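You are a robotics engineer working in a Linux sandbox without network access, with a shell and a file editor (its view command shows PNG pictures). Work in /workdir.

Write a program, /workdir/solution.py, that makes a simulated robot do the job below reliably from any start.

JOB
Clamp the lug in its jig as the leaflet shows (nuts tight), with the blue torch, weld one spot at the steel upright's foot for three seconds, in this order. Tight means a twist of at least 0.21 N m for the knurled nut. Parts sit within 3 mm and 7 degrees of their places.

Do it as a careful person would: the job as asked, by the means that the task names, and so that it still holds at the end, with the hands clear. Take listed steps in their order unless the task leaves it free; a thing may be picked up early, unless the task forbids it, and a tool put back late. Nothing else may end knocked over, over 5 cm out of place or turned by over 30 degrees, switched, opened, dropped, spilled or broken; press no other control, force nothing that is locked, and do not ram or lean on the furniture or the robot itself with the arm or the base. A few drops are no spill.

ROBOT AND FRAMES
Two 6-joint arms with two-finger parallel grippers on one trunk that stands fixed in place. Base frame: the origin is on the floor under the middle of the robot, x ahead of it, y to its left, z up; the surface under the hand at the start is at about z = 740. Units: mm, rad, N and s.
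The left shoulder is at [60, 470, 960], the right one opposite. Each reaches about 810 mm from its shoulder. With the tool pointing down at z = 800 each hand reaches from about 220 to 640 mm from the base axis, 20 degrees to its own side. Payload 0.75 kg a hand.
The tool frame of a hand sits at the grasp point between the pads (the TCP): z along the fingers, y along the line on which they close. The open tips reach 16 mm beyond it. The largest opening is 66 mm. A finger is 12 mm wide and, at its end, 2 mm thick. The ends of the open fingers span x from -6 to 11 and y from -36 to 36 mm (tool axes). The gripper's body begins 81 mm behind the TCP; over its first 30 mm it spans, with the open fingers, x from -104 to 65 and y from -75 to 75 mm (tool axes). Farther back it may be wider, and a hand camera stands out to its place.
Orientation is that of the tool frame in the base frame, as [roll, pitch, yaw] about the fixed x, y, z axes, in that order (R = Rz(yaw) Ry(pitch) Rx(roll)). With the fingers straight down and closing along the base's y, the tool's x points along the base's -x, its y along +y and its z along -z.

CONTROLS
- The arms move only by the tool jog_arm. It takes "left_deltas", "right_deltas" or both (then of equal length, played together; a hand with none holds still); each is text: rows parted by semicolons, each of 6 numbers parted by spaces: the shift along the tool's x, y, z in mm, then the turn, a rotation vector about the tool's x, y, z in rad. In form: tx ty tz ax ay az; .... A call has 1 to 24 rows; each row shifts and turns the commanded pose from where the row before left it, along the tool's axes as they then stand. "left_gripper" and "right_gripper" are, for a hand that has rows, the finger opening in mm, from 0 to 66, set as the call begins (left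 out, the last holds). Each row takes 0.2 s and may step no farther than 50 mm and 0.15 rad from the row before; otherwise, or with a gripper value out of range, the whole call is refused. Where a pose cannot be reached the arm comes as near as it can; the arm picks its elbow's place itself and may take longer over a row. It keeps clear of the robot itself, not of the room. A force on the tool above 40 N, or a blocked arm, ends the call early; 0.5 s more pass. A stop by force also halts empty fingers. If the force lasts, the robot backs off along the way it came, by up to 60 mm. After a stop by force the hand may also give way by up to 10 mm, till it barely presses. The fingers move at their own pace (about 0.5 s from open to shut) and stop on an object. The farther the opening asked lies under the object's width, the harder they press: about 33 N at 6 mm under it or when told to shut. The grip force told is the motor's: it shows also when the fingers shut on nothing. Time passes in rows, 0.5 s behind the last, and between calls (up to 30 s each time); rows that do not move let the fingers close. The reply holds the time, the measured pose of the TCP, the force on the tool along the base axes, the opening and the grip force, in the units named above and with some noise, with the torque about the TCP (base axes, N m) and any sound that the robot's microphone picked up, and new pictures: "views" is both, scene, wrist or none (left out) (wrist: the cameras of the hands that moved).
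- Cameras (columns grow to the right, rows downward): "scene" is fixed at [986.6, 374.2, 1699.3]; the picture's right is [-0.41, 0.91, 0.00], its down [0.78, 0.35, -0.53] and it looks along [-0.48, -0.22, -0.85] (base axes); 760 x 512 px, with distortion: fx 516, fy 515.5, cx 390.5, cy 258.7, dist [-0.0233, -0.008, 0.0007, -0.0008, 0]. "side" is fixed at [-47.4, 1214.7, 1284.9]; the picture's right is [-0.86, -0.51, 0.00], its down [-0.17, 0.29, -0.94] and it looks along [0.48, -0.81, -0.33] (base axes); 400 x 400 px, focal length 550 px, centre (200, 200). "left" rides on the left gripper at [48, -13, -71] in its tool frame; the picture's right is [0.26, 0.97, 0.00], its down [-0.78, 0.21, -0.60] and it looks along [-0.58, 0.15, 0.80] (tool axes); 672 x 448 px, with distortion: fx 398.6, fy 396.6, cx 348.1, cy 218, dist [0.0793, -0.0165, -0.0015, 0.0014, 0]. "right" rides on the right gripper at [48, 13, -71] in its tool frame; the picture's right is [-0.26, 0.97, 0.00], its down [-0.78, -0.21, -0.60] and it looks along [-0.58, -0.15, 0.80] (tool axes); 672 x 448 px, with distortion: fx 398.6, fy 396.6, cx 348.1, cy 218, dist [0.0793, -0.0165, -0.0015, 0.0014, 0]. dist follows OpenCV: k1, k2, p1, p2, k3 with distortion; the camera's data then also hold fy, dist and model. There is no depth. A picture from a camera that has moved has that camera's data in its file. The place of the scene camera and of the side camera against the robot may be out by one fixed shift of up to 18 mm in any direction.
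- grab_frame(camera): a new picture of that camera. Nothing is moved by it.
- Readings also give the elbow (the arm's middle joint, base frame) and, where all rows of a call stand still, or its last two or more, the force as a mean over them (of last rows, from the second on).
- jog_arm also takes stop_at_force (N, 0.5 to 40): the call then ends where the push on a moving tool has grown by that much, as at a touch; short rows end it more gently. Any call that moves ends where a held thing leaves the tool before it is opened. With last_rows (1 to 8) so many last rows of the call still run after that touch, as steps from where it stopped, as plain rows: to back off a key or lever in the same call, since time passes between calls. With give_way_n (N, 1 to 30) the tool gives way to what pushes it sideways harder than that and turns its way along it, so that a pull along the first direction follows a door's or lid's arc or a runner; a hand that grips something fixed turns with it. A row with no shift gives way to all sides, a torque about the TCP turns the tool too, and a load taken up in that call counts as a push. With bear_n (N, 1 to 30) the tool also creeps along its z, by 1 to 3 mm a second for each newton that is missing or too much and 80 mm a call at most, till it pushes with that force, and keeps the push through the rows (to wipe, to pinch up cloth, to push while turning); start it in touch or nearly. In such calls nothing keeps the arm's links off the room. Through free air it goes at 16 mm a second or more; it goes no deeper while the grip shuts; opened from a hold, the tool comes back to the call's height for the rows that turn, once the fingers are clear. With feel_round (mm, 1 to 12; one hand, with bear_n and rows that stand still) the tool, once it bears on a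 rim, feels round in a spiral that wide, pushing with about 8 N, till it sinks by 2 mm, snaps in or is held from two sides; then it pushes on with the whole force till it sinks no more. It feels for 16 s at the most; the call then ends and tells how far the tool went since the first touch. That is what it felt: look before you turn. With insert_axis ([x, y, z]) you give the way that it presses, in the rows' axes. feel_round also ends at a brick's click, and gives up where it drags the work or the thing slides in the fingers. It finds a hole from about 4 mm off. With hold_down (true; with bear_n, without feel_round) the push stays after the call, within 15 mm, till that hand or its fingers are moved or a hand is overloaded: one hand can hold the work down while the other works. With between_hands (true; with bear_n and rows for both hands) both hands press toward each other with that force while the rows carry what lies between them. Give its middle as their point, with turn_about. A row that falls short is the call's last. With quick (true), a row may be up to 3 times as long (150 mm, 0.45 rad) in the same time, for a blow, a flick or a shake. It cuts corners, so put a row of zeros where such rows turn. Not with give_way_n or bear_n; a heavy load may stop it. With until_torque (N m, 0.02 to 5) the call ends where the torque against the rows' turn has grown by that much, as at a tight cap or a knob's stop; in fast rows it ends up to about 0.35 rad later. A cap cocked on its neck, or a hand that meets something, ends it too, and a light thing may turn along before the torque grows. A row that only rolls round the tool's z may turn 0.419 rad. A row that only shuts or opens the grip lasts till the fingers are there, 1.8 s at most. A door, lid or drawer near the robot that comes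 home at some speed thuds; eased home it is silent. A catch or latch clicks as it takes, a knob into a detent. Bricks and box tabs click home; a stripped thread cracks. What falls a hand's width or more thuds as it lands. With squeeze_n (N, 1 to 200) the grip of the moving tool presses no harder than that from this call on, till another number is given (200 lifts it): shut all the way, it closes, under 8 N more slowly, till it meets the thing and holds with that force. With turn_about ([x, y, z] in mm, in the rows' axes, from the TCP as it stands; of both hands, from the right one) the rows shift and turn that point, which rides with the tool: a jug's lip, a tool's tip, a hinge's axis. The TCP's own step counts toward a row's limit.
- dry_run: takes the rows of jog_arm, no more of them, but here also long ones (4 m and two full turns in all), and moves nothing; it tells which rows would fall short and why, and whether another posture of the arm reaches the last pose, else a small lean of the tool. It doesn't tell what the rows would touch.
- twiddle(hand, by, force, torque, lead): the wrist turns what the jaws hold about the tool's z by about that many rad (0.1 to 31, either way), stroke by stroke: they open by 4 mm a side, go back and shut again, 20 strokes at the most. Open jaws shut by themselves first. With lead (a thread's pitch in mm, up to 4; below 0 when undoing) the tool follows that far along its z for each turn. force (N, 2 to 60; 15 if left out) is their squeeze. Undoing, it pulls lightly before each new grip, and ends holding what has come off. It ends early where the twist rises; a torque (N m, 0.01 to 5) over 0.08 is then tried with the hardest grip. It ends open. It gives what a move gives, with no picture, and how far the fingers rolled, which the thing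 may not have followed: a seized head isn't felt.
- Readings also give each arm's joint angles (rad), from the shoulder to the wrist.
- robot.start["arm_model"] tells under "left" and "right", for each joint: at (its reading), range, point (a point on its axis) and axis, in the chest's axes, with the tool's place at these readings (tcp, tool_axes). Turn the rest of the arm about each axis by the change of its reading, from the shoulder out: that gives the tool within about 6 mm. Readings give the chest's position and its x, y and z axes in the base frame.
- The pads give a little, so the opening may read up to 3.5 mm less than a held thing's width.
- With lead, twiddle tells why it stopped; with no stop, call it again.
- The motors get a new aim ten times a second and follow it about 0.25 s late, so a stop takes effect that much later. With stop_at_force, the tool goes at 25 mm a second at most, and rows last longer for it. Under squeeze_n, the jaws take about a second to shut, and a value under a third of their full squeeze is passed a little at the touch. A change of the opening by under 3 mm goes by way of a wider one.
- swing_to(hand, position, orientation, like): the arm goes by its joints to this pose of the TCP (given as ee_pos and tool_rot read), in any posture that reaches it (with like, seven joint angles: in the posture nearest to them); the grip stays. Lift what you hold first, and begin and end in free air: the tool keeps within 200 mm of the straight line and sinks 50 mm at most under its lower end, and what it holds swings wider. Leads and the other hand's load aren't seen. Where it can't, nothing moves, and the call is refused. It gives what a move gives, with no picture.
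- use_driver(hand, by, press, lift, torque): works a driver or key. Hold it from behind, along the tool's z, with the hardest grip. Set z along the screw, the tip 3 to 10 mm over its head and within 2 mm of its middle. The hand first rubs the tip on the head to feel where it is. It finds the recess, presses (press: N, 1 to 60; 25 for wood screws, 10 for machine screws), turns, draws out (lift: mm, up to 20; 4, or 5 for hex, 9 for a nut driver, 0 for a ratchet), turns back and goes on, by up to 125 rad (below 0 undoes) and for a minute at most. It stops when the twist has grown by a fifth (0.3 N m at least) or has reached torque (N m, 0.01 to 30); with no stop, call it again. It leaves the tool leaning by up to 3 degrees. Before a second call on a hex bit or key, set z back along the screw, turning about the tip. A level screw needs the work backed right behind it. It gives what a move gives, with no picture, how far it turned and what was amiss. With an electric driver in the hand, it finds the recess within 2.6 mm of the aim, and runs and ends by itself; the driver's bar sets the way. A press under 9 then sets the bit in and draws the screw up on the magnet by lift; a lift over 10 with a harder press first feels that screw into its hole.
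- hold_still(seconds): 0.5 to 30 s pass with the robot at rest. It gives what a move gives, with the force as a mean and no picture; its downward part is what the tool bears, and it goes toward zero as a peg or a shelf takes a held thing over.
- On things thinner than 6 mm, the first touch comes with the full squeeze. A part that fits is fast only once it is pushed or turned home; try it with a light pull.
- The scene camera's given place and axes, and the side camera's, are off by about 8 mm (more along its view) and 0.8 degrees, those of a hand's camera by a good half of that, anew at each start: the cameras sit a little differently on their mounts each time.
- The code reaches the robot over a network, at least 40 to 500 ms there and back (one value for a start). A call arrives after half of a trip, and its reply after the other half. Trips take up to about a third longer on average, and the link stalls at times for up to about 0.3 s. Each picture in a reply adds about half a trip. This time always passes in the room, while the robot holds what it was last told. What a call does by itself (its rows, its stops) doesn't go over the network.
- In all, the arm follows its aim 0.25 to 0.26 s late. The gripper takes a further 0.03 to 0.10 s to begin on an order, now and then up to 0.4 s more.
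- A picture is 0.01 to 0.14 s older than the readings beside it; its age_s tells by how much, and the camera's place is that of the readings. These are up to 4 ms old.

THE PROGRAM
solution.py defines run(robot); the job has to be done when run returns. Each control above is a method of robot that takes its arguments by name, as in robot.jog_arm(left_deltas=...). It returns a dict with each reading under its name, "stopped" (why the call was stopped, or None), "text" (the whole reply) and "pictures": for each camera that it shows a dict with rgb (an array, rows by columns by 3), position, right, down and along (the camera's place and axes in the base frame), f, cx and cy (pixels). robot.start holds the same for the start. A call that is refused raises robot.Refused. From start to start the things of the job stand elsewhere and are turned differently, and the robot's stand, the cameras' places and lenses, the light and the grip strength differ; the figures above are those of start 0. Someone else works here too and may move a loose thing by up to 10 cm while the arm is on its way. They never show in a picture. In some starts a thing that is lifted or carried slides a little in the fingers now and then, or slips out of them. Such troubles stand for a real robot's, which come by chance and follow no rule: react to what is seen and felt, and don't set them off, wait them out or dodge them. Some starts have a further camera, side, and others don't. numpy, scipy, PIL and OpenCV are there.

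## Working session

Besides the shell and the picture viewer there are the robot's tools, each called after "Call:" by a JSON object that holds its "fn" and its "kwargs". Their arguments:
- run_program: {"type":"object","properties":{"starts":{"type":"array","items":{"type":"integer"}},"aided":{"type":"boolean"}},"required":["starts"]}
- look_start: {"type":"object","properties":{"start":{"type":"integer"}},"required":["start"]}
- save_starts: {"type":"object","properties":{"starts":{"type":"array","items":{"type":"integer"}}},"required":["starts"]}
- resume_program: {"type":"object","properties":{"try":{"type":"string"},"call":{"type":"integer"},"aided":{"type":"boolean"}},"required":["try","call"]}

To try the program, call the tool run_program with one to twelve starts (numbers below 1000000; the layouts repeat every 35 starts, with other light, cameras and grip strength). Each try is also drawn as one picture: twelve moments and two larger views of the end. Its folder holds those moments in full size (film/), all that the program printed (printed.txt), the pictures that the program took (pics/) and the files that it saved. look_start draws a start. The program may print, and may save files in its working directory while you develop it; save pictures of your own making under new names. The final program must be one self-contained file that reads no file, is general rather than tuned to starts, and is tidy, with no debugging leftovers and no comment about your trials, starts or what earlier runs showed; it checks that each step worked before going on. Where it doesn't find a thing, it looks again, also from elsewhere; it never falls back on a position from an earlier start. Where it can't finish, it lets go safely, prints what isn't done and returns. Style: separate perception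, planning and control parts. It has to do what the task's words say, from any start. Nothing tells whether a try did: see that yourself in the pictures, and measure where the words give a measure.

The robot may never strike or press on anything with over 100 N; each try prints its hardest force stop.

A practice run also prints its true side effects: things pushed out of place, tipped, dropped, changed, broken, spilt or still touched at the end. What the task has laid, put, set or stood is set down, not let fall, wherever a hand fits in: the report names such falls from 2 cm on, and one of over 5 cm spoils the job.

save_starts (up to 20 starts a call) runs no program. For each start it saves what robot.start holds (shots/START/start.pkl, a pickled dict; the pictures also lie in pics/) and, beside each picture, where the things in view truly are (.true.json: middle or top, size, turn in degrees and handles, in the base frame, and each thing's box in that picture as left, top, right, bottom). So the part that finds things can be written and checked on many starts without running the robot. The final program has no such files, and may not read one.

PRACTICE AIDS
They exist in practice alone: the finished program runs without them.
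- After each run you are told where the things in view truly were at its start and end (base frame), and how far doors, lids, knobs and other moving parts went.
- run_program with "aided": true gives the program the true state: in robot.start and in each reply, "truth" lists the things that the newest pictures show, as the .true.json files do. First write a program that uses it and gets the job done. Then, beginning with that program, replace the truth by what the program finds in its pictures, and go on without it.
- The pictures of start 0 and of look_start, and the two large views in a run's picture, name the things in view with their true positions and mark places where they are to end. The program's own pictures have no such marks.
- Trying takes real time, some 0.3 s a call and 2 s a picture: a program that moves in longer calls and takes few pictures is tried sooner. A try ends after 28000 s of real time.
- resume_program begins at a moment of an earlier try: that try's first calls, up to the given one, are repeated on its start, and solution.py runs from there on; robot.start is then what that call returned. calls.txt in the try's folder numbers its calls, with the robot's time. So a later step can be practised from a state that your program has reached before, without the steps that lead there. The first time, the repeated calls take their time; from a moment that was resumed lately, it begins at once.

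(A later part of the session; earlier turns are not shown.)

```bash
cd /workdir; cat src/e_model.py src/f_bench.py
```

```text
# ======================================================================================
# Perception: where an arm truly is
# ======================================================================================

class Chain:
    """An arm's kinematics, for one posture or an array of them.

    The joints are: the waist's bearing, the upper arm's lean from the vertical, the elbow's bend,
    the forearm's roll, the wrist's bend and the tool's roll.
    """

    LOW = np.array([-2.0, -0.6, 0.30, -2.3, 0.22, -3.0])
    HIGH = np.array([2.0, 1.44, 2.6, 2.3, 2.15, 3.0])
    LEAN = 1.40  # the upper arm leans no farther; what it lacks to HIGH is made up by canting the hand
    OUTERMOST = np.array([(0, 75, -81), (0, -75, -81), (65, 0, -81), (-104, 0, -110), (0, 0, -200)], float)
    TRUNK_X = 192.0  # the robot keeps these points of its hands ahead of this

    def __init__(self, model, chest):
        points = np.array([model["point"][k] for k in (1, 3, 5)] + [model["tcp"]])
        self.shoulder = points[0] + np.round(chest)
        self.links = np.linalg.norm(np.diff(points, axis=0), axis=1)

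    def forward(self, q):
        forearm = turns(2, q[..., 0]) @ turns(1, q[..., 1] + q[..., 2])
        parts = (turns(2, q[..., 0]) @ turns(1, q[..., 1]), forearm,
                 forearm @ turns(2, q[..., 3]) @ turns(1, q[..., 4]) @ turns(2, q[..., 5]))
        T = np.zeros(q.shape[:-1] + (4, 4))
        T[..., :3, :3], T[..., 3, 3] = parts[2], 1
        T[..., :3, 3] = self.shoulder + sum(R[..., 2] * length for R, length in zip(parts, self.links))
        return T

    def joints(self, T):
        """The posture for a tool pose; for one out of reach the elbow comes out nearly straight."""
        upper, fore, hand = self.links
        x, y, z = np.moveaxis(T[..., :3, 3] - T[..., :3, 2] * hand - self.shoulder, -1, 0)
        waist = np.arctan2(y, x)
        elbow = np.arccos(np.clip((x * x + y * y + z * z - upper ** 2 - fore ** 2) / (2 * upper * fore), -1, 0.99))
        lean = np.arctan2(np.hypot(x, y), z) - np.arctan2(fore * np.sin(elbow), upper + fore * np.cos(elbow))
        M = np.swapaxes(turns(2, waist) @ turns(1, lean + elbow), -1, -2) @ T[..., :3, :3]
        return np.stack([waist, lean, elbow, np.arctan2(M[..., 1, 2], M[..., 0, 2]),
                         np.arccos(M[..., 2, 2].clip(-1, 1)), np.arctan2(M[..., 2, 1], -M[..., 2, 0])], -1)

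    def elbow(self, q):
        return self.shoulder + (turns(2, q[..., 0]) @ turns(1, q[..., 1]))[..., 2] * self.links[0]

    def margin(self, q):
        """How far (rad) a posture is from the nearest limit; the hand's room before the trunk counts as one."""
        x, _, z = np.moveaxis(apply_each(self.forward(q), self.OUTERMOST), -1, 0)
        room = (x - self.TRUNK_X + (z - 850).clip(0, 20)).min(-1)
        return np.minimum(np.minimum(q - self.LOW, self.HIGH - q).min(-1), room / 100)


def mismatch(A, B):
    """The shift and the turn, along the base's axes, that lead from poses A to poses B."""
    spin = Rotation.from_matrix(B[..., :3, :3] @ np.swapaxes(A[..., :3, :3], -1, -2)).as_rotvec()
    return np.concatenate([B[..., :3, 3] - A[..., :3, 3], spin], -1)


def nudged(T, step):
    return pose(T[:3, 3] + step[:3], Rotation.from_rotvec(step[3:]).as_matrix() @ T[:3, :3])


class Calibration:
    """Learns from sightings of the jig where the tool is at given readings.

    Its terms are the joints' offsets, the sag of shoulder and elbow, a shift and a turn of the base, and a shift
    of the tool. What they leave unexplained is spread smoothly over nearby postures.
    """

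    PRIOR = np.r_[np.radians([1.5, 1.0, 1.2, 3.0, 1.8, 2.2, 0.3, 0.3]), 11, 11, 0.7, 2, 0.5, 0.5, 0.7]
    REST = spread(0.7, 0.2)
    SMOOTH = np.array([0.6, 0.4, 0.6, 0.8, 0.7, 1.5])
    MEMORY = 60

    def __init__(self, chain):
        self.chain, self.terms, self.sightings = chain, np.zeros(len(self.PRIOR)), []
        self.origin = np.array([450.0, 0.0, 740.0])  # the world's origin in the base frame, until the jig is found

    def _base(self, terms):
        return rz(terms[11]) @ pose(terms[8:11] - self.origin)

    def _offsets(self, q, terms):
        sag = np.zeros_like(q)
        sag[..., 1], sag[..., 2] = terms[6] * np.sin(q[..., 1]), terms[7] * np.sin(q[..., 1] + q[..., 2])
        return terms[:6] + sag

    def _model(self, q, terms):
        return self._base(terms) @ self.chain.forward(q + self._offsets(q, terms)) @ pose(terms[12:])

    def _slopes(self, q):
        now = self._model(q, self.terms)
        return np.stack([mismatch(now, self._model(q, self.terms + d)).ravel() * 100
                         for d in np.diag(self.PRIOR) / 100], -1)

    def _kinship(self, a, b):
        near = np.exp(-0.5 * (((a[:, None] - b[None]) / self.SMOOTH) ** 2).sum(-1))
        return np.kron(near, np.diag(self.REST ** 2))

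    def add(self, q, tool, covariance):
        self.sightings.append((q, tool, 4 * covariance + np.diag(spread(0.15, 0.04) ** 2)))
        if len(self.sightings) > self.MEMORY:
            distances = [np.abs((s[0] - q) / self.SMOOTH).sum() for s in self.sightings[:-1]]
            del self.sightings[int(np.argmin(distances))]
        self.postures, tools, noises = map(np.array, zip(*self.sightings))
        rest = self._kinship(self.postures, self.postures) + block_diag(*noises)
        for _ in range(2):
            self.slopes = self._slopes(self.postures)
            self.factor = cho_factor(self.slopes @ self.slopes.T + rest)
            misses = mismatch(self._model(self.postures, self.terms), tools).ravel()
            self.pull = cho_solve(self.factor, misses + self.slopes @ (self.terms / self.PRIOR))
            self.terms = self.PRIOR * (self.slopes.T @ self.pull)

    def _rest(self, q):
        return self._kinship(q[None], self.postures) @ self.pull if self.sightings else np.zeros(6)

    def tool(self, q):
        return nudged(self._model(q, self.terms), self._rest(q))

    def limbs(self, q):
        """The tool's poses and the elbow's places for an array of postures."""
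        return self._model(q, self.terms), apply(self._base(self.terms), self.chain.elbow(q + self.terms[:6]))

    def doubt(self, q):
        """How far (mm, degrees) the tool may be from where it is thought to be."""
        slopes = self._slopes(q)
        covariance = slopes @ slopes.T + np.diag(self.REST ** 2)
        if self.sightings:
            link = slopes @ self.slopes.T + self._kinship(q[None], self.postures)
            covariance -= link @ cho_solve(self.factor, link.T)
        doubts = np.sqrt(np.diag(covariance))
        return doubts[:3].max(), np.degrees(doubts[3:].max())

    def rough_joints(self, tools):
        """The readings for tool poses, within a millimetre or two, and their margins."""
        true = self.chain.joints(inv(self._base(self.terms)) @ tools @ pose(-self.terms[12:]))
        q = true - self._offsets(true - self.terms[:6], self.terms)
        return q, np.minimum(self.chain.margin(q), true[..., 2] - Chain.LOW[2])

    def joints(self, tool):
        """The readings for one tool pose. At the end of its reach the hand is canted about the fingertips."""
        tool = nudged(tool, -self._rest(self.rough_joints(tool)[0]))
        pivot, cants = pose(apply(tool, PAD)) @ rz(bearing(tool[:3, 1])), np.linspace(-8, 8, 65)
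        postures = self.rough_joints(pivot @ ry(cants) @ inv(pivot) @ tool)[0]
        return postures[np.argmin(postures[:, 1].clip(Chain.LEAN) + 0.003 * abs(cants))]

    def margin(self, *tools):
        return np.min([self.rough_joints(tool)[1] for tool in tools], 0)


# ======================================================================================
# Perception: the things on the table
# ======================================================================================

WORK_AREA = np.array([[-280.0, -630.0], [290.0, 620.0]])
TALLEST = 125.0  # no thing in the work area reaches this high
SEEN, SURE = 0.45, 0.58  # the share of its edges that a thing has to show where it is expected, and elsewhere


class Thing(Body):
    """A thing whose frame rides on a second one: the fingertips, or a level frame that a set of things shares."""

    def __init__(self, kind, base, local=np.eye(4)):
        super().__init__(kind.shape, Frame(local, None, base))
        self.kind = kind

    @property
    def place(self):
        return self.frame.world

    @property
    def middle(self):
        return apply(self.place, self.shape.middle)

    def rest_at(self, place):
        base = pose(apply(place, self.shape.middle))
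        self.frame = Frame(inv(base) @ place, None, Frame(base))

    def sits_on(self, seat):
        """Whether it is in its place on the jig; a nut may still be at the top of its stud."""
        limits = spread([2, 2, 7.5], [5, 5, 8]) if self.kind is NUT else spread(2, 5)
        return any(np.all(abs(to_step(inv(seat) @ self.place @ twin)) < limits) for twin in self.kind.twins)


def new_set(kind):
    base = Frame(np.eye(4))
    return [Thing(member, base, local) for member, local in SETS[kind]]


def scatter(points, attitudes, blur, count):
    """Random poses: near one of the points, in one of the attitudes, and turned any way about the vertical."""
    places = CHANCE.choice(points, count) + CHANCE.normal(0, 1, (count, 3)) * blur
    return pose(places) @ rz(CHANCE.uniform(0, 360, count)) @ CHANCE.choice(np.array(attitudes), count)


def shown(fit, body=None, view=None, points=15, least=SEEN):
    share, count = fit.support(body, view)
    return share > least and count > points


def evidence(fit):
    share, count = fit.support()
    return (share - 0.4) * count ** 0.5


class Bench:
    """What is known of the jig and of the things around it."""

    def __init__(self):
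        self.jig = Thing(JIG, Frame(np.eye(4)))
        self.things = [self.jig]
        self.fixed = [self.jig]
        self.surveyed = False

    def loose(self, kind):
        return [t for t in self.things if t.kind is kind and t not in self.fixed]

    def fix(self, thing, seat):
        thing.rest_at(shift(*(thing.place - seat)[:2, 3].clip(-0.3, 0.3)) @ seat)
        self.fixed.append(thing)

    def besides(self, *things):
        return [t for t in self.things if t not in things]

    def set_of(self, thing):
        return [t for t in self.things if t.frame.parent is thing.frame.parent]

    def skyline(self, points, held):
        """How high the things near each point may reach."""
        heights = np.full(points.shape[:-1], 0.0 if self.surveyed else TALLEST)
        for thing in self.besides(held):
            near = np.linalg.norm(points[..., :2] - thing.place[:2, 3], axis=-1) < 1.3 * thing.shape.size + 30
            heights[near] = heights[near].clip(apply(thing.place, thing.shape.corners)[:, 2].max())
        return heights

    def _with_hiders(self, things):
        return things + [Body(t.shape, t.frame, 0) for t in self.besides(*things)
                         if any(apart(t.place, other.place)[0] < t.shape.size + 110 for other in things)]

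    def find_jig(self, view):
        """Where the tool that took a view is in the jig's frame, if the view shows the jig."""
        ahead = pose(view.at_height([view.centre * [1, 0.6]], 0)[0])
        place = hunt([view], JIG.shape, ahead @ from_step(step_grid([170, 170, 0, 0, 0, 18], [10, 10, 1, 1, 1, 4.5])))[0]
        view.frame = Frame(inv(place) @ view.frame.world, spread([40, 40, 15], 5))
        search([view], [self.jig], view.frame, step_grid([6, 6, 18, 0, 0, 3], [2, 2, 3, 1, 1, 1]), 6)
        fit = Fit([view], [self.jig], (16, 12, 8, 6, 4, 3))
        show(fit, "find_jig"); note("find_jig", "%.2f %d" % fit.support())  #DBG
        return view.frame.world if shown(fit, points=120, least=SURE) else None

    def _clues(self, view, kind, height):
        """Places on the table worth a closer look: patches of a kind's colour or, for bare steel, edges."""
        mask = view.tinted(kind.tint) if kind.tint else view.edge_maps(2).max(0) > 0.35
        mask = (mask & (view.sight == View.FAR)).astype(np.uint8)
        for known in self.things:
            corners = apply(known.place, known.shape.corners + 3 * unit(known.shape.corners - known.shape.middle))
            if known.kind is kind and view.depths(corners).min() > 20:
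                cv2.fillConvexPoly(mask, cv2.convexHull(view.project(corners).astype(np.int32)), 0)
        if not mask.any():
            return np.zeros((0, 3))
        if kind.tint:
            _, _, stats, centres = cv2.connectedComponentsWithStats(mask)
            points = view.at_height(centres[1:], height)
            extents = np.sqrt(stats[1:, cv2.CC_STAT_AREA]) * view.depths(points) / view.focal[0] / kind.shape.radius
            points = points[(extents > 0.3) & (extents < 2.5)]
        else:
            points = view.at_height(np.argwhere(mask)[:, ::-1], height)
        near = np.linalg.norm(points - view.camera[:3, 3], axis=1) < 340 + 3 * kind.shape.radius
        return points[near & np.all(points[:, :2] == points[:, :2].clip(*WORK_AREA), 1)] * [1, 1, 0]

    def _choose(self, views, members, places, level):
        """Put a set of things where its first one, at one of the places, fits the views best. Gives that fit."""
        first, base, options = members[0], members[0].frame.parent, []
        rivals = [t for t in self.besides(first) if t.kind is first.kind]
        for place in [*places, None]:
            place = max(options, key=lambda option: option[0])[1] if place is None else place
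            if len(members) == 1:
                first.rest_at(place)
                base = first.frame.parent
            base.local = base.expected = place @ inv(first.frame.local)
            base.sigma = spread([20, 20, 3], [0.5, 0.5, 20]) if level else spread(20, 20)
            for view in views[:-1]:
                view.frame = Frame(view.frame.expected, spread(1.5, 0.3))
            fit = Fit(views, self._with_hiders(members), (8, 5, 3))
            options.append((evidence(fit) - 100 * any(np.linalg.norm(t.middle - first.middle) < 12 for t in rivals), place))
            base.sigma, base.expected = None, base.local
        show(fit, first.kind.name); note("choose", first.kind.name, six(first.place), ["%.2f %d" % fit.support(None, v) for v in views], np.array([o[0] for o in options[:-1]]).round(1), versus(first))  #DBG
        return fit

    def spot(self, view, members, fallen):
        """Look for a set of things, or for one that may lie any way up. Gives the share of it that is in sight."""
        kind = members[0].kind
        attitudes = [kind.shape.resting(rest) for rest in kind.rests] if fallen else [SETS[kind][0][1]]
        if fallen and kind is TORCH:  # it may also lie across its stand
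            attitudes += list(shift(z=75) @ from_step(CHANCE.normal(0, spread(12, [25, 8, 0]), (20, 6))))
            attitudes = [shift(45) @ attitude for attitude in attitudes]
        clues = self._clues(view, kind, apply(attitudes[0], kind.shape.middle)[2] + 5)
        if not len(clues):
            return 0.0
        blur = [min(25, 0.3 * kind.shape.radius)] * 2 + [6 * fallen]
        guesses = scatter(clues + [0, 0, 6 * fallen], attitudes, blur, 12000 if kind.tint else 50000)
        fit = self._choose([view], members, hunt([view], kind.shape, guesses, not fallen), not fallen)
        points = apply(members[0].place, kind.shape.edges[:, :3])
        in_sight = view.shows(view.project(points), view.depths(points)).mean()
        return in_sight * (shown(fit, members[0], points=25) and shown(fit, least=SURE))

    def examine(self, views, thing):
        """Measure, from several sides, how a thing lies that may be in any attitude. Tells whether it is there."""
        shape = thing.shape
        attitudes = from_step(CHANCE.normal(0, 0.2, (200, 6)))[:, None] @ np.array(thing.kind.rests)
        blur = 15 if thing.kind is TORCH else [4, 4, 7]
        guesses = scatter([thing.middle], attitudes.reshape(-1, 4, 4) @ pose(-shape.middle), blur, 15000)
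        fit = self._choose(views, [thing], [thing.place, *hunt(views, shape, guesses, False)], False)
        return shown(fit, least=SURE) and all(shown(fit, view=view, points=0) for view in views[-2:])

    def refit_hold(self, views, arm):
        """Find a thing that has slid or turned far in the fingers."""
        steps = step_grid([16, 0, 16, 0, 100, 0], [2, 1, 2, 1, 5, 1])
        guesses = views[arm].frame.world @ pose(PAD) @ from_step(steps) @ pose(-PAD) @ arm.hold
        views = {other: view for other, view in views.items() if other is not arm} | {arm: views[arm]}
        places = hunt(views.values(), arm.held.shape, guesses, False)
        if shown(self._choose(list(views.values()), [arm.held], [arm.held.place, *places], False)):
            arm.hold = inv(views[arm].frame.world) @ arm.held.place

    def locate(self, view, thing, span, least=SEEN):
        """Measure a resting thing anew, as the arm that took the view finds it. Tells whether it is there."""
        members, base = self.set_of(thing), thing.frame.parent
        bodies, before = self._with_hiders(members), (thing.frame, base.local, thing.frame.local)
        is_round = thing.kind is NUT and abs(thing.place[2, 2]) > 0.95
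        twist = 0 if is_round else span * 35 / max(t.shape.radius for t in members)
        base.sigma = spread([20, 20, 2.5], [0.5, 0.5, 0.05 + 3 * twist])
        steps = step_grid([span, span, 3, 0, 0, twist], [span / 8, span / 8, 3, 1, 1, twist / 4 + 0.01])
        search([view], bodies, base, steps, 5)
        if len(members) > 1 and thing.kind is not BOARD:
            thing.frame.sigma = spread([2, 1, 0.3], 0.7)
        fit = Fit([view], bodies, (8, 6, 4, 3))
        base.sigma = thing.frame.sigma = None
        show(fit, thing.kind.name); note("locate", thing.kind.name, six(thing.place), "moved", deg(mismatch(before[1] @ before[2], thing.place)), "%.2f %d" % fit.support(thing), "%.2f %d" % fit.support(), versus(thing))  #DBG
        if thing.kind in (CLAMP, PLATE) and len(members) == 1:  # only their holes tell their ends apart
            fit = self._choose([view], members, [thing.place, thing.place @ rz(180)], True)
        if shown(fit, thing) and shown(fit, least=least):
            return True
        thing.frame, base.local, thing.frame.local = before
        return False

    def confirm(self, views, thing, seat):
        """Measure a thing that should rest on a seat. Tells whether it does."""
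        fit = self.watch(views, self.fixed, thing)
        note("SET", thing.kind.name, thing.sits_on(seat), "%.2f %d" % fit.support(thing), deg(mismatch(seat, thing.place)))  #DBG
        return shown(fit, thing) and thing.sits_on(seat)

    @staticmethod
    def bead(view):
        """Whether a bead breaks the even line of the corner."""
        along, across = np.meshgrid(np.arange(-26.0, 27), np.arange(-6.0, 7))
        points = CORNER + np.stack([along, across.clip(None, 0), across.clip(0)], -1)
        pixels = view.project(points.reshape(-1, 3)).reshape(*along.shape, 2)
        strip = cv2.remap(view.tones, pixels.astype(np.float32), None, cv2.INTER_LINEAR)
        marks = abs(strip - np.median(strip, 1, keepdims=True)).mean((0, 2))
        note("BEAD", np.convolve(marks, np.ones(6) / 6, "valid").max(), np.median(marks), marks.argmax() - 26)  #DBG
        if REC: u, v = view.project(CORNER[None])[0].astype(int); cv2.imwrite(f"bead_{REC.n}.png", view.rgb[max(0, v - 45):v + 45, max(0, u - 70):u + 70, ::-1])  #DBG
        return np.convolve(marks, np.ones(6) / 6, "valid").max() > 2 * np.median(marks) + 3

    def watch(self, views, anchors, unsure=None, learn=True):
        """Place the arms' cameras by things at rest, and with them what the hands hold and one thing that may have moved.

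        `views` maps arms to their views. With `learn`, sightings of the jig go into the arms' calibration.
        """
        held = [arm.held for arm in views if arm.held]
        for arm, view in views.items():
            if arm.held:
                arm.held.frame = Frame(pose(-PAD) @ arm.hold, None, Frame(pose(PAD), None, view.frame))
        bodies = self._with_hiders(anchors + held + [unsure] * (unsure is not None))
        for arm, view in views.items():
            mm, degrees = arm.calibration.doubt(arm.q)
            view.frame.sigma = spread(1.5 * mm + 0.7, 1.5 * degrees + 0.15)
            if mm > 2.5 or degrees > 0.7:
                spans = np.repeat([min(12, 3 * mm), min(10, 3 * degrees)], 3)
                search([view], bodies, view.frame, step_grid(spans, np.maximum(spans / [1, 1, 1, 6, 6, 3], 1)), 12, anchors)
            search([view], bodies, view.frame, step_grid([3, 3, 4, 1.5, 1.5, 2], [1.5, 1.5, 2, 0.75, 0.75, 1]), 4, anchors)
        slips = [(thing.frame.parent, spread([3, 0.4, 3], [1, 8, 1]), step_grid([6, 0, 6, 0, 14, 0], [1, 1, 1, 1, 2, 1]))
                 for thing in held]
        if unsure:
            slips.append((unsure.frame, spread([2, 2, 6], [2, 2, 0.1 if unsure.kind is NUT else 4]),
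                          step_grid([3, 3, 10, 0, 0, 0], [1] * 6)))
        for frame, sigma, steps in slips:
            frame.sigma = sigma
            search(views.values(), bodies, frame, steps, 4, held + [unsure] * (unsure is not None))
        fit = Fit(list(views.values()), bodies, (8, 6, 4, 3))
        for arm, view in views.items():
            tool = view.frame.world
            if learn and shown(fit, self.jig, view, 60) and shown(fit, None, view):
                axes = np.kron(np.eye(2), tool[:3, :3])
                arm.calibration.add(arm.q, tool, axes @ view.frame.covariance @ axes.T)
            if arm.held:
                arm.hold = inv(tool) @ arm.held.place
            note("watch", arm.hand, "moved", deg(mismatch(view.frame.expected, tool)), ["%.2f %d" % fit.support(t, view) for t in [anchors[0], None] + held + [unsure] * (unsure is not None)], "F", arm.force)  #DBG
        for t in held + [unsure] * (unsure is not None): note("   ", t.kind.name, six(t.place), "slip", six(inv(t.frame.parent.expected) @ t.frame.parent.local), versus(t))  #DBG
        show(fit, "watch")  #DBG
        for frame in [view.frame for view in views.values()] + [slip[0] for slip in slips]:
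            frame.sigma = None
        return fit
```

```bash
cd /workdir; cat src/g_plan.py
```

```text
# ======================================================================================
# Planning: hand poses and the room around them
# ======================================================================================

OPEN = 66.0
STANDOFF = 13.0  # from the nozzle to the corner
LEANS = np.array([0, 10, 20, 28, 35, 41, 45, 49, 55, 62, 70, 80, 90])
TABLE_EDGE = -185.0  # its x on the robot's side
STROKE_STEP = 6  # degrees between the poses of a hand that turns a nut
MOVE_COST = 1.5  # of taking a thing and setting it down, on top of the strain at both ends


class Trouble(Exception):
    """A step that did not work, or that can't be done."""


def hand_at(heading, lean, flipped):
    """The tool pose that pinches at the origin, its fingers leaning from straight down toward a heading.

    A flipped hand has its camera on the heading's side.
    """
    return rz(heading) @ ry(180 - lean) @ rz(180 * flipped) @ pose(-PAD)


# The tool's poses on the torch: of the hand that holds it, and of the one that squeezes its trigger from the side.
HOLDS = np.array([TORCH.pinches[0].frame @ hand_at(0, lean, flipped) for lean in (0, 15, 30) for flipped in (0, 1)])
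SQUEEZES = np.array([shift(4, 0, 1) @ rx(cant) @ rz(heading) @ rx(90) @ hand_at(0, 90, flipped)
                     for heading in range(-130, -69, 15) for cant in (0, 6, 12) for flipped in (0, 1)])


def backed(tools, mm):
    return tools @ shift(z=-mm)


def opening_for(pinch):
    return min(OPEN, pinch.width + pinch.spare)


@functools.cache
def grasps_of(kind):
    """The tool's poses on a thing, and the pinch of each."""
    grasps = [(pinch.frame @ hand_at(0, lean, flipped), pinch) for pinch in kind.pinches
              for lean in np.union1d(LEANS, -LEANS) if abs(lean) <= pinch.lean for flipped in (0, 1)]
    return [np.array(column) for column in zip(*grasps)]


def hand_points(gap):
    """Points on the outside of a hand, in the tool frame."""
    finger = [np.linspace(FINGER[a], FINGER[b], 5) for a, b in FINGER_LINES[1:2] + FINGER_LINES[3:5]]
    finger += [[(25, 8, -49), (25, 28, -49), (-30, 8, -63), (-30, 30, -63)]]
    half = np.vstack([np.vstack(finger) + [0, gap / 2, 0], HAND_BODY, [(x, 42 + gap / 2, -81) for x in (22, -6, -35)]])
    return np.vstack([half, half * [1, -1, 1]])


def room_at(points, things):
    """How far points are from the nearest of the things, up to 50 mm."""
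    room = np.full(points.shape[:-1], 50.0)
    for thing in things:
        near = np.linalg.norm(points - thing.place[:3, 3], axis=-1) < thing.shape.size + 50
        for prism in thing.shape.prisms if near.any() else ():
            room[near] = np.minimum(room[near], prism.distance(apply(inv(thing.place @ prism.place), points[near])))
    return room


def clearance(tools, gap, things):
    """For each tool pose, the room between the hand and the table, the things or the work area's bounds.

    Parts of the hand far from the fingertips count as nearer than they are.
    """
    local = hand_points(gap)
    points = apply_each(tools, local)
    x, y, z = np.moveaxis(points, -1, 0)
    tips = apply_each(tools, PAD[None])
    far_bound = np.maximum(140, tips[..., 0] + 60 - 0.5 * tips[..., 2].clip(50)) + 0.3 * z
    near_bound = WORK_AREA[0, 0] - (z - 120).clip(0, 100)
    room = np.min([z, room_at(points, things), y - WORK_AREA[0, 1], far_bound - x, x - near_bound], 0)
    return (room - 0.06 * np.linalg.norm((local - PAD)[:, ::2], axis=1)).min(-1)


def arm_balls(arm, postures, gap):
    """Balls (x, y, z, radius) that hold the hand and the forearm, for each posture."""
    finger = np.array([(3, 2, 10, 8), (2, 6, -10, 14), (0, 13, -35, 22), (0, 20, -62, 30)]) + [0, gap / 2, 0, 0]
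    half = np.vstack([finger, (-5, 45, -100, 35)])
    local = np.vstack([half, half * [1, -1, 1, 1], (52, 0, -82, 30), (-82, 0, -112, 42)]
                      + [(0, 0, z, 45) for z in (-110, -155, -200)])
    tools, elbows = arm.calibration.limbs(postures)
    hand = apply_each(tools, local[:, :3])
    forearm = hand[..., -1:, :] + (elbows[..., None, :] - hand[..., -1:, :]) * np.linspace(0.2, 1, 5)[:, None]
    centres = np.concatenate([hand, forearm], -2)
    return np.concatenate([centres, np.r_[local[:, 3], [42] * 5][:, None] + 0 * centres[..., :1]], -1)


def room_between(a, b):
    """The room between two sets of balls."""
    a, b = a[..., :, None, :], b[..., None, :, :]
    return (np.linalg.norm(a[..., :3] - b[..., :3], axis=-1) - a[..., 3] - b[..., 3]).min((-1, -2))


def within_reach(arm, tool):
    """The posture for a tool pose, drawn in toward the shoulder where the elbow would be nearly straight."""
    tools, elbow = arm.calibration.limbs(arm.calibration.rough_joints(tool)[0])
    inward = unit((elbow - backed(tools, arm.chain.links[2])[:3, 3]) * [1, 1, 0])
    postures = arm.calibration.rough_joints(np.array([pose(inward * mm) @ tool for mm in range(0, 200, 5)]))[0]
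    return postures[np.argmax((postures[:, 2] > 0.42) & (postures[:, 1] < Chain.LEAN))].clip(Chain.LOW, Chain.HIGH)


def rest_posture(arm):
    """Drawn back before its own shoulder, out of the other arm's way."""
    return np.array([0.0, -0.12, 2.0, 0.0, 1.26, np.clip(arm.wanted[5], -2.6, 2.6)])


def eye_poses(arm, target, elevations, distances, things=(), floor=TALLEST):
    """Tool poses from which an arm's camera sees a point: the poses, their postures and the joints' margins."""
    tools = []
    for azimuth, elevation, distance, flipped in itertools.product(range(0, 360, 15), elevations, distances, (0, 1)):
        tool = hand_at(azimuth + 180, 90 - elevation + (22 if flipped else -22), flipped)
        tool[:3, 3] = target + apply(rz(azimuth) @ ry(-elevation), (distance, 0, 0)) - tool[:3, :3] @ arm.mount[:3, 3]
        tools.append(tool)
    postures, margins = arm.calibration.rough_joints(tools := np.array(tools))
    good = (margins > 0.12) & (abs(postures[:, 3]) < 1.75) & (apply_each(tools, hand_points(OPEN))[..., 2].min(1) > floor)
    good[good] = clearance(tools[good], OPEN, things) > 20
    return tools[good], postures[good], margins[good]


# ======================================================================================
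# Planning: the steps of the job
# ======================================================================================

@dataclass
class Move:
    """One arm takes a thing with a grasp (the tool's pose on it) and sets it down at a goal."""
    cost: float
    arm: object = None
    thing: Thing = None
    grasp: np.ndarray = None
    pinch: Pinch = None  # without one the thing is held askew, and may turn in the fingers
    goal: np.ndarray = None
    final: bool = False


def best(moves):
    return min(moves, key=lambda move: move.cost, default=Move(np.inf))


def strain(arm, tools, rise):
    """How hard it is for an arm to work at each tool pose, to come down on it from `rise`, and to see what it does."""
    margin = arm.calibration.margin(tools)
    near = tools[margin > 0]
    margin[margin > 0] = arm.calibration.margin(near, backed(near, 35), shift(z=rise) @ near)
    level_gaze = 1 + tools[..., 2, :3] @ arm.mount[:3, 2]
    return np.where(margin > 0, 0.1 / (margin.clip(0, 0.3) + 0.02) + 0.25 * level_gaze + abs(tools[..., 2, 1]), np.inf)


def cheapest_way(strains, costs):
    """The way of a thing from place 0 to place 1, given the strain of each grasp (columns) at each place (rows).

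    Gives its cost, its places and its first grasp.
    """
    left = np.where(np.arange(len(strains)) == 1, 0, np.inf)
    for _ in range(5):
        onward = strains + left[:, None]
        totals = strains + onward.min(0) + costs
        left = np.minimum(left, totals.min(1))
    way = [0]
    while way[-1] != 1 and left[0] < np.inf:
        way.append(onward[:, totals[way[-1]].argmin()].argmin())
    return left[0], way, totals[0].argmin()


def weld_places():
    """The torch's poses with its nozzle pointing into the corner, and how awkward each is.

    The farther a torch is both swung and rolled, the more it tends to turn in the fingers.
    """
    yaws, pitches, rolls = np.mgrid[20:161:5, -5:31:5, -50:51:5].reshape(3, -1)
    places = rz(yaws) @ ry(pitches) @ rx(rolls) @ pose(-NOZZLE[:3, 3])
    aims = places[:, :3, :3] @ NOZZLE[:3, 2]
    places = pose(CORNER - STANDOFF * unit(aims + unit([0, 1, -1]))) @ places
    along, across = abs(aims[:, 0]), abs(bearing(aims.T[1:]) + 45)
    costs = 0.4 * along + 0.012 * across + abs((90 - yaws) * np.sin(np.radians(rolls))) / 25
    apt = (along < 0.5) & (across < 14)
    return places[apt], costs[apt]


class Planner:
    def __init__(self, bench, arms):
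        self.bench, self.arms = bench, arms

    def route(self, arm, end):
        """The postures on an arm's way to another: up, over the things, and down."""
        ends = arm.calibration.limbs(np.array([arm.wanted, end]))[0]
        local = hand_points(OPEN)
        if arm.held:
            local = np.vstack([local, apply(arm.hold, arm.held.shape.corners)])
        lowest = apply_each(ends, local)[..., 2].min(1)
        for height in range(70, 260, 20):
            stops = [within_reach(arm, shift(z=height - low) @ tool) if low < height else q
                     for low, tool, q in zip(lowest, ends, (arm.wanted, end))]
            points = apply_each(arm.calibration.limbs(np.linspace(*stops, 20))[0], local)
            if np.all(points[..., 2] > self.bench.skyline(points, arm.held) + 30):
                break
        return stops + [end]

    def overlook(self, arm, target, distance):
        """A posture from which the arm looks down on a point as steeply as it can, if there is one."""
        tools, postures, margins = eye_poses(arm, target, (88, 75, 62, 50), (distance,))
        steepness = (apply_each(tools, arm.mount[None, :3, 3])[:, 0, 2] - target[2]) / distance
        scores = steepness + 0.3 * margins.clip(0, 0.3) - 0.04 * np.abs(postures - arm.q).sum(1)
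        return postures[scores.argmax()] if len(scores) else None

    def around(self, arm, thing):
        """Three postures from which the arm sees a thing from different sides, the steepest last."""
        distances = max(170, 1.8 * thing.shape.radius) + np.array([0, 40, 90])
        tools, postures, _ = eye_poses(arm, thing.middle, (80, 60, 42), distances, self.bench.things, 50)
        if not len(tools):
            return []
        cameras = apply_each(tools, arm.mount[None, :3, 3])[:, 0]
        hidden = [any(t.hides(camera, thing.middle[None]) for t in self.bench.besides(thing)) for camera in cameras]
        ways, costs = unit(cameras - thing.middle), np.linalg.norm(cameras - thing.middle, axis=1) / 400 + hidden
        chosen = [np.argmin(costs - ways[:, 2])]
        for _ in range(2):
            chosen.append(np.argmin(costs + (ways @ ways[chosen].T).max(1)))
        return postures[chosen[::-1]]

    def side_view(self, arm, way, whim=0.0):
        """A posture from which the arm sees the upright, with its camera lying a given way from it."""
        tools, postures, _ = eye_poses(arm, CORNER + [0, 10, 15], (35, 45, 55), (190, 220), self.bench.things, 80)
        ways = unit(apply_each(tools, arm.mount[None, :3, 3])[:, 0] - CORNER)
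        return postures[np.argmax(ways @ unit(way) + CHANCE.uniform(0, whim, len(ways)))]

    def lesson(self, arm):
        """The posture from which a sighting of the jig would teach the arm's calibration most."""
        sure = bool(arm.calibration.sightings)
        _, postures, margins = eye_poses(arm, (0, 0, JIG_TOP), (80, 68, 56, 45), (230, 260) if sure else (300,))
        postures = postures[margins > min(0.25, np.median(margins))]
        doubts = np.array([arm.calibration.doubt(q) for q in postures]) @ [1, 3] * sure
        return postures[np.argmax(np.log(doubts + 1) - 0.12 * np.abs(postures - arm.q).sum(1))]

    def viewpoint(self, helper, worker, tools, target):
        """A posture from which the helper sees `target`, a thing, while the worker takes the poses `tools`.

        It should look from the worker's side, as the worker's own camera can't.
        """
        side = tools[0][:3, 0 if abs(tools[0][2, 1]) > 0.7 else 1]
        things = self.bench.besides(worker.held) + [target]
        points = apply(target.place, target.shape.edges[::1 + len(target.shape.edges) // 60, :3] * [1, 1, 0.6])
        middle = target.place[:3, 3]
        eyes, postures, margins = eye_poses(helper, middle, (25, 38, 52), (190, 240, 300), things, 0)
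        busy = arm_balls(worker, worker.calibration.rough_joints(np.array(tools))[0], OPEN).reshape(-1, 4)
        cameras = apply_each(eyes, helper.mount[None, :3, 3])[:, 0]
        distances = np.linalg.norm(cameras - middle, axis=1)
        scores = (0.5 + np.abs(unit(cameras - middle) @ side)) * (190 / distances) * (0.7 + margins.clip(0, 0.3))
        options = []
        for k in np.argsort(-scores):
            if len(options) < 25 and room_between(arm_balls(helper, postures[k], OPEN), busy) > 25:
                stops = [helper.wanted] + self.route(helper, postures[k])
                way = np.vstack([np.linspace(a, b, 6) for a, b in itertools.pairwise(stops)])
                if room_between(arm_balls(helper, way, OPEN), busy).min() > 20:
                    free = hand_blocks(cameras[k], points - cameras[k], tools[0], OPEN, HAND_HULLS) > 1
                    for thing in self.bench.besides(worker.held):
                        free &= ~thing.hides(cameras[k], points)
                    options.append((scores[k] * free.mean() ** 2, k))
        return postures[max(options)[1]] if options else None

    def _strains(self, kind, places, things=None, taking=False):
        """For each place, twin, arm and grasp, the strain; with `things`, also that of a tight fit between them."""
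        grasps, pinches = grasps_of(kind)
        tools = (places[:, None] @ np.array(kind.twins))[:, :, None] @ grasps
        apt = (tools[..., 2, 2] < -0.4) & (abs(tools[..., 2, 1]) < (0.7 if taking else 0.1))
        apt |= (tools[..., 2, 2] < 0.05) & [pinch.level for pinch in pinches]
        strains = np.full(apt.shape + (2,), np.inf, np.float32)
        strains[apt] = np.stack([strain(arm, tools[apt], kind.entry + 25) for arm in self.arms], -1)
        for pinch in kind.pinches if things else ():
            apt = np.isfinite(strains.min(-1)) & (pinches == pinch)
            path = [tools[apt], backed(tools[apt], 25), backed(tools[apt], 50), shift(z=25) @ tools[apt]]
            room = np.min([clearance(tools[apt], pinch.width, things), *clearance(np.array(path), opening_for(pinch), things)], 0)
            strains[apt] += np.where(room > -2 * taking, 0.15 * (2.5 - room).clip(0) - room.clip(None, 0), np.inf)[:, None]
        return np.concatenate([strains[..., 0], strains[..., 1]], -1)

    def _free_spots(self, thing, rests):
        """Poses in which a thing could rest on the table beside the jig."""
        cells = np.moveaxis(np.mgrid[-400:400:4, -400:400:4, 8:60:20], 0, -1)
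        free = (room_at(cells, self.bench.besides(thing)) > 9).all(-1) & (cells[..., 0, 0] > TABLE_EDGE + 10)
        spots = pose(CHANCE.uniform((-140, -200, 0), (80, 300, 0), (20000, 3))) @ rz(CHANCE.uniform(0, 360, 20000))
        spots = spots @ CHANCE.choice(np.array([thing.shape.resting(rest) for rest in rests]), len(spots))
        for point in itertools.product(*np.linspace(thing.shape.corners.min(0), thing.shape.corners.max(0), 6).T):
            spots = spots[free[tuple(np.round(apply_each(spots, np.array([point]))[:, 0, :2].T / 4 + 100).astype(int))]]
        return spots[:int(2000 * len(rests) / len(thing.kind.twins) ** 0.6)]

    def _first_move(self, thing, seat, spots, whim):
        """The first move of the cheapest way to the seat, which may lead over the spots."""
        kind, others = thing.kind, self.bench.besides(thing)
        (grasps, pinches), places = grasps_of(kind), np.array([thing.place, seat, *spots])
        checked = {0: self._strains(kind, places[:1], others, taking=True)[0],
                   1: self._strains(kind, seat @ rz([0, -40] if kind is NUT else [0]), others).max(0) * 2}
        strains = np.vstack([self._strains(kind, places[k:k + 50]).min(1) for k in range(0, len(places), 50)])
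        costs = np.tile([pinch.cost for pinch in pinches], 2) + MOVE_COST + CHANCE.uniform(0, whim, 2 * len(grasps))
        while True:
            strains[list(checked)] = [row.min(0) for row in checked.values()]
            cost, way, choice = cheapest_way(strains, costs)
            if cost == np.inf or len(checked) > 300:
                return Move(np.inf)
            if set(way) <= set(checked):
                break
            checked |= {k: self._strains(kind, places[k:k + 1], others)[0] for k in way if k not in checked}
        here, there = (kind.twins[checked[k][:, choice].argmin()] for k in way[:2])
        side, k = divmod(choice, len(grasps))
        return Move(cost, self.arms[side], thing, here @ grasps[k], pinches[k], places[way[1]] @ there @ inv(here),
                    way[1] == 1)

    def put_aside(self, arm, thing, grasp):
        """The move that sets a thing down nearby, the same way up, where it is easy to take again."""
        rests = [rest @ twin for rest in thing.kind.rests for twin in thing.kind.twins]
        spots = self._free_spots(thing, [max(rests, key=lambda rest: rest[2, :3] @ thing.place[2, :3])])[:600]
        costs = strain(arm, spots @ grasp, 40) + np.linalg.norm(spots[:, :3, 3] - thing.place[:3, 3], axis=1) / 500
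        costs[clearance(shift(z=3) @ spots @ grasp, OPEN, self.bench.besides(thing)) < 0] = np.inf
        costs += [self._strains(thing.kind, spot @ rz([-30, 30])).min((1, 2)).mean().clip(0, 9) if cost < np.inf else 0
                  for spot, cost in zip(spots, costs)]
        return Move(costs.min(), arm, thing, grasp, None, spots[costs.argmin()])

    def _tug(self, arm, thing, whim):
        """A move that brings a thing nearer which no hand can take squarely."""
        skews, leans, flips = np.array(list(itertools.product(range(-40, 41, 5), [*LEANS, *-LEANS], (0, 1)))).T
        grasps = np.array([pinch.frame @ hand_at(skews, leans, flips) for pinch in thing.kind.pinches if pinch.width < 35])
        costs = strain(arm, thing.place @ grasps, 40) + abs(skews) / 25 + CHANCE.uniform(0, whim, grasps.shape[:2])
        costs += np.linalg.norm(apply_each(grasps, PAD[None])[..., 0, :] - thing.shape.middle, axis=-1) / 15
        costs[clearance(thing.place @ grasps, OPEN, self.bench.besides(thing)) < 0] = np.inf
        move = self.put_aside(arm, thing, grasps.reshape(-1, 4, 4)[costs.argmin()])
        move.cost += costs.min()
        return move

    def next_move(self, things, seat, whim):
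        """How to bring one of the things to the seat, or else to a spot from where that is easier.

        Up to `whim` is added at random to the cost of each grasp, so that one that failed isn't tried for ever.
        """
        kind = things[0].kind
        move = best(self._first_move(thing, seat, [], whim) for thing in things)
        for rests, bearable in ((kind.rests[:1], 6), (kind.rests, 16)):
            if move.cost > bearable:
                move = best([move] + [self._first_move(t, seat, self._free_spots(t, rests), whim) for t in things])
        if move.cost == np.inf and kind is CLAMP:
            move = best(self._tug(arm, thing, whim) for thing in things for arm in self.arms)
        if move.cost == np.inf:
            raise Trouble(f"no hand can bring the {kind.name} to its seat")
        return move

    def strokes(self, nut):
        """The arm, and the hand's poses on the nut, for the longest clockwise stroke."""
        options, headings = [], np.arange(360, -360, -STROKE_STEP)
        for arm, lean, flipped in itertools.product(self.arms, LEANS[LEANS < 60], (0, 1)):
            grasps = shift(z=8) @ hand_at(headings, lean, flipped)
            tools = shift(*nut.place[:2, 3], PLATE_TOP + 12) @ grasps
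            postures, margins = arm.calibration.rough_joints(tools)
            good = (margins > 0.07) & (np.abs(postures - np.roll(postures, 1, 0)).max(1) < 0.4)
            good &= clearance(tools, opening_for(NUT.pinches[0]), self.bench.besides(nut)) > 1.5
            for run in np.split(np.arange(len(headings)), np.flatnonzero(~good)):
                spare = max(0, len(run) - 26) // 2
                options.append((min(len(run) - 2, 24) * (1 - lean / 110), arm, grasps[run[1 + spare:len(run) - spare]]))
        score, arm, grasps = max(options, key=lambda option: option[0])
        if score < 1:
            raise Trouble("no hand can turn the nut")
        return arm, grasps

    def _weld_at(self, place, torch, holder, holds):
        """The easiest way for the hands to work the torch at a place: its move, and the pose on its trigger."""
        other, (pinch,) = self.arms[holder is self.arms[0]], TORCH.pinches
        holding, squeezing = place @ holds, place @ SQUEEZES
        reach = np.minimum(holder.calibration.margin(holding, shift(0, -25, 25) @ holding)[:, None],
                           other.calibration.margin(squeezing, backed(squeezing, 70)))
        if not np.any(reach > 0.05):
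            return Move(np.inf), None
        balls = [arm_balls(arm, arm.calibration.rough_joints(tools)[0], gap)
                 for arm, tools, gap in ((holder, holding, pinch.width), (other, squeezing, OPEN))]
        room = np.minimum(room_between(balls[0][:, None], balls[1][None]) / 14,
                          clearance(squeezing, OPEN, self.bench.besides(torch)) / 25)
        ease = np.minimum(reach / 0.25, room).clip(None, 1)
        costs = np.where(ease > 0.2, 1 - ease + 0.1 * SQUEEZES[:, 0, 0] + abs(SQUEEZES[:, 1, 1]), np.inf)
        i, j = np.unravel_index(costs.argmin(), costs.shape)
        return Move(costs[i, j], holder, torch, holds[i], pinch, place), SQUEEZES[j]

    def weld(self, torch, whim=0.0):
        """The move that aims the torch at the corner, and the other hand's pose on the torch's trigger.

        A torch that is in a hand already keeps its grasp and, as far as it can, its attitude.
        """
        places, costs = weld_places()
        holders = {arm: inv(arm.hold)[None] for arm in self.arms if arm.held is torch}
        if holders:
            costs = 0.3 * costs + 2 * np.linalg.norm(mismatch(torch.place, places)[:, 3:], axis=1)
        else:
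            holders = {arm: HOLDS[arm.calibration.margin(torch.place @ HOLDS) > 0.08] for arm in self.arms}
        costs = costs + CHANCE.uniform(0, whim, len(costs))
        chosen = Move(np.inf), None
        for k, holder in itertools.product(np.argsort(costs), holders):
            if costs[k] < chosen[0].cost and len(holders[holder]):
                move, squeeze = self._weld_at(places[k], torch, holder, holders[holder])
                move.cost += costs[k]
                chosen = min(chosen, (move, squeeze), key=lambda option: option[0].cost)
        if chosen[0].cost == np.inf:
            raise Trouble("the hands can't work the torch at the corner")
        return chosen


def sweep(side):
    """Points that cover the work area, those on one side (the sign of y) first."""
    half = [(-20, 190), (-20, 430), (-130, 480), (-130, 300), (-130, 130), (120, 130), (120, 300), (120, 480)]
    return [(x, y * side) for x, y in half] + [(0, 0)] + [(x, -y * side) for x, y in half]


def sweep_from(point):
    """A point, others around it, and then the whole work area."""
    return [point[:2], *circle(*point[:2], 150, 4), *sorted(sweep(1), key=lambda xy: np.linalg.norm(xy - point[:2]))]
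```

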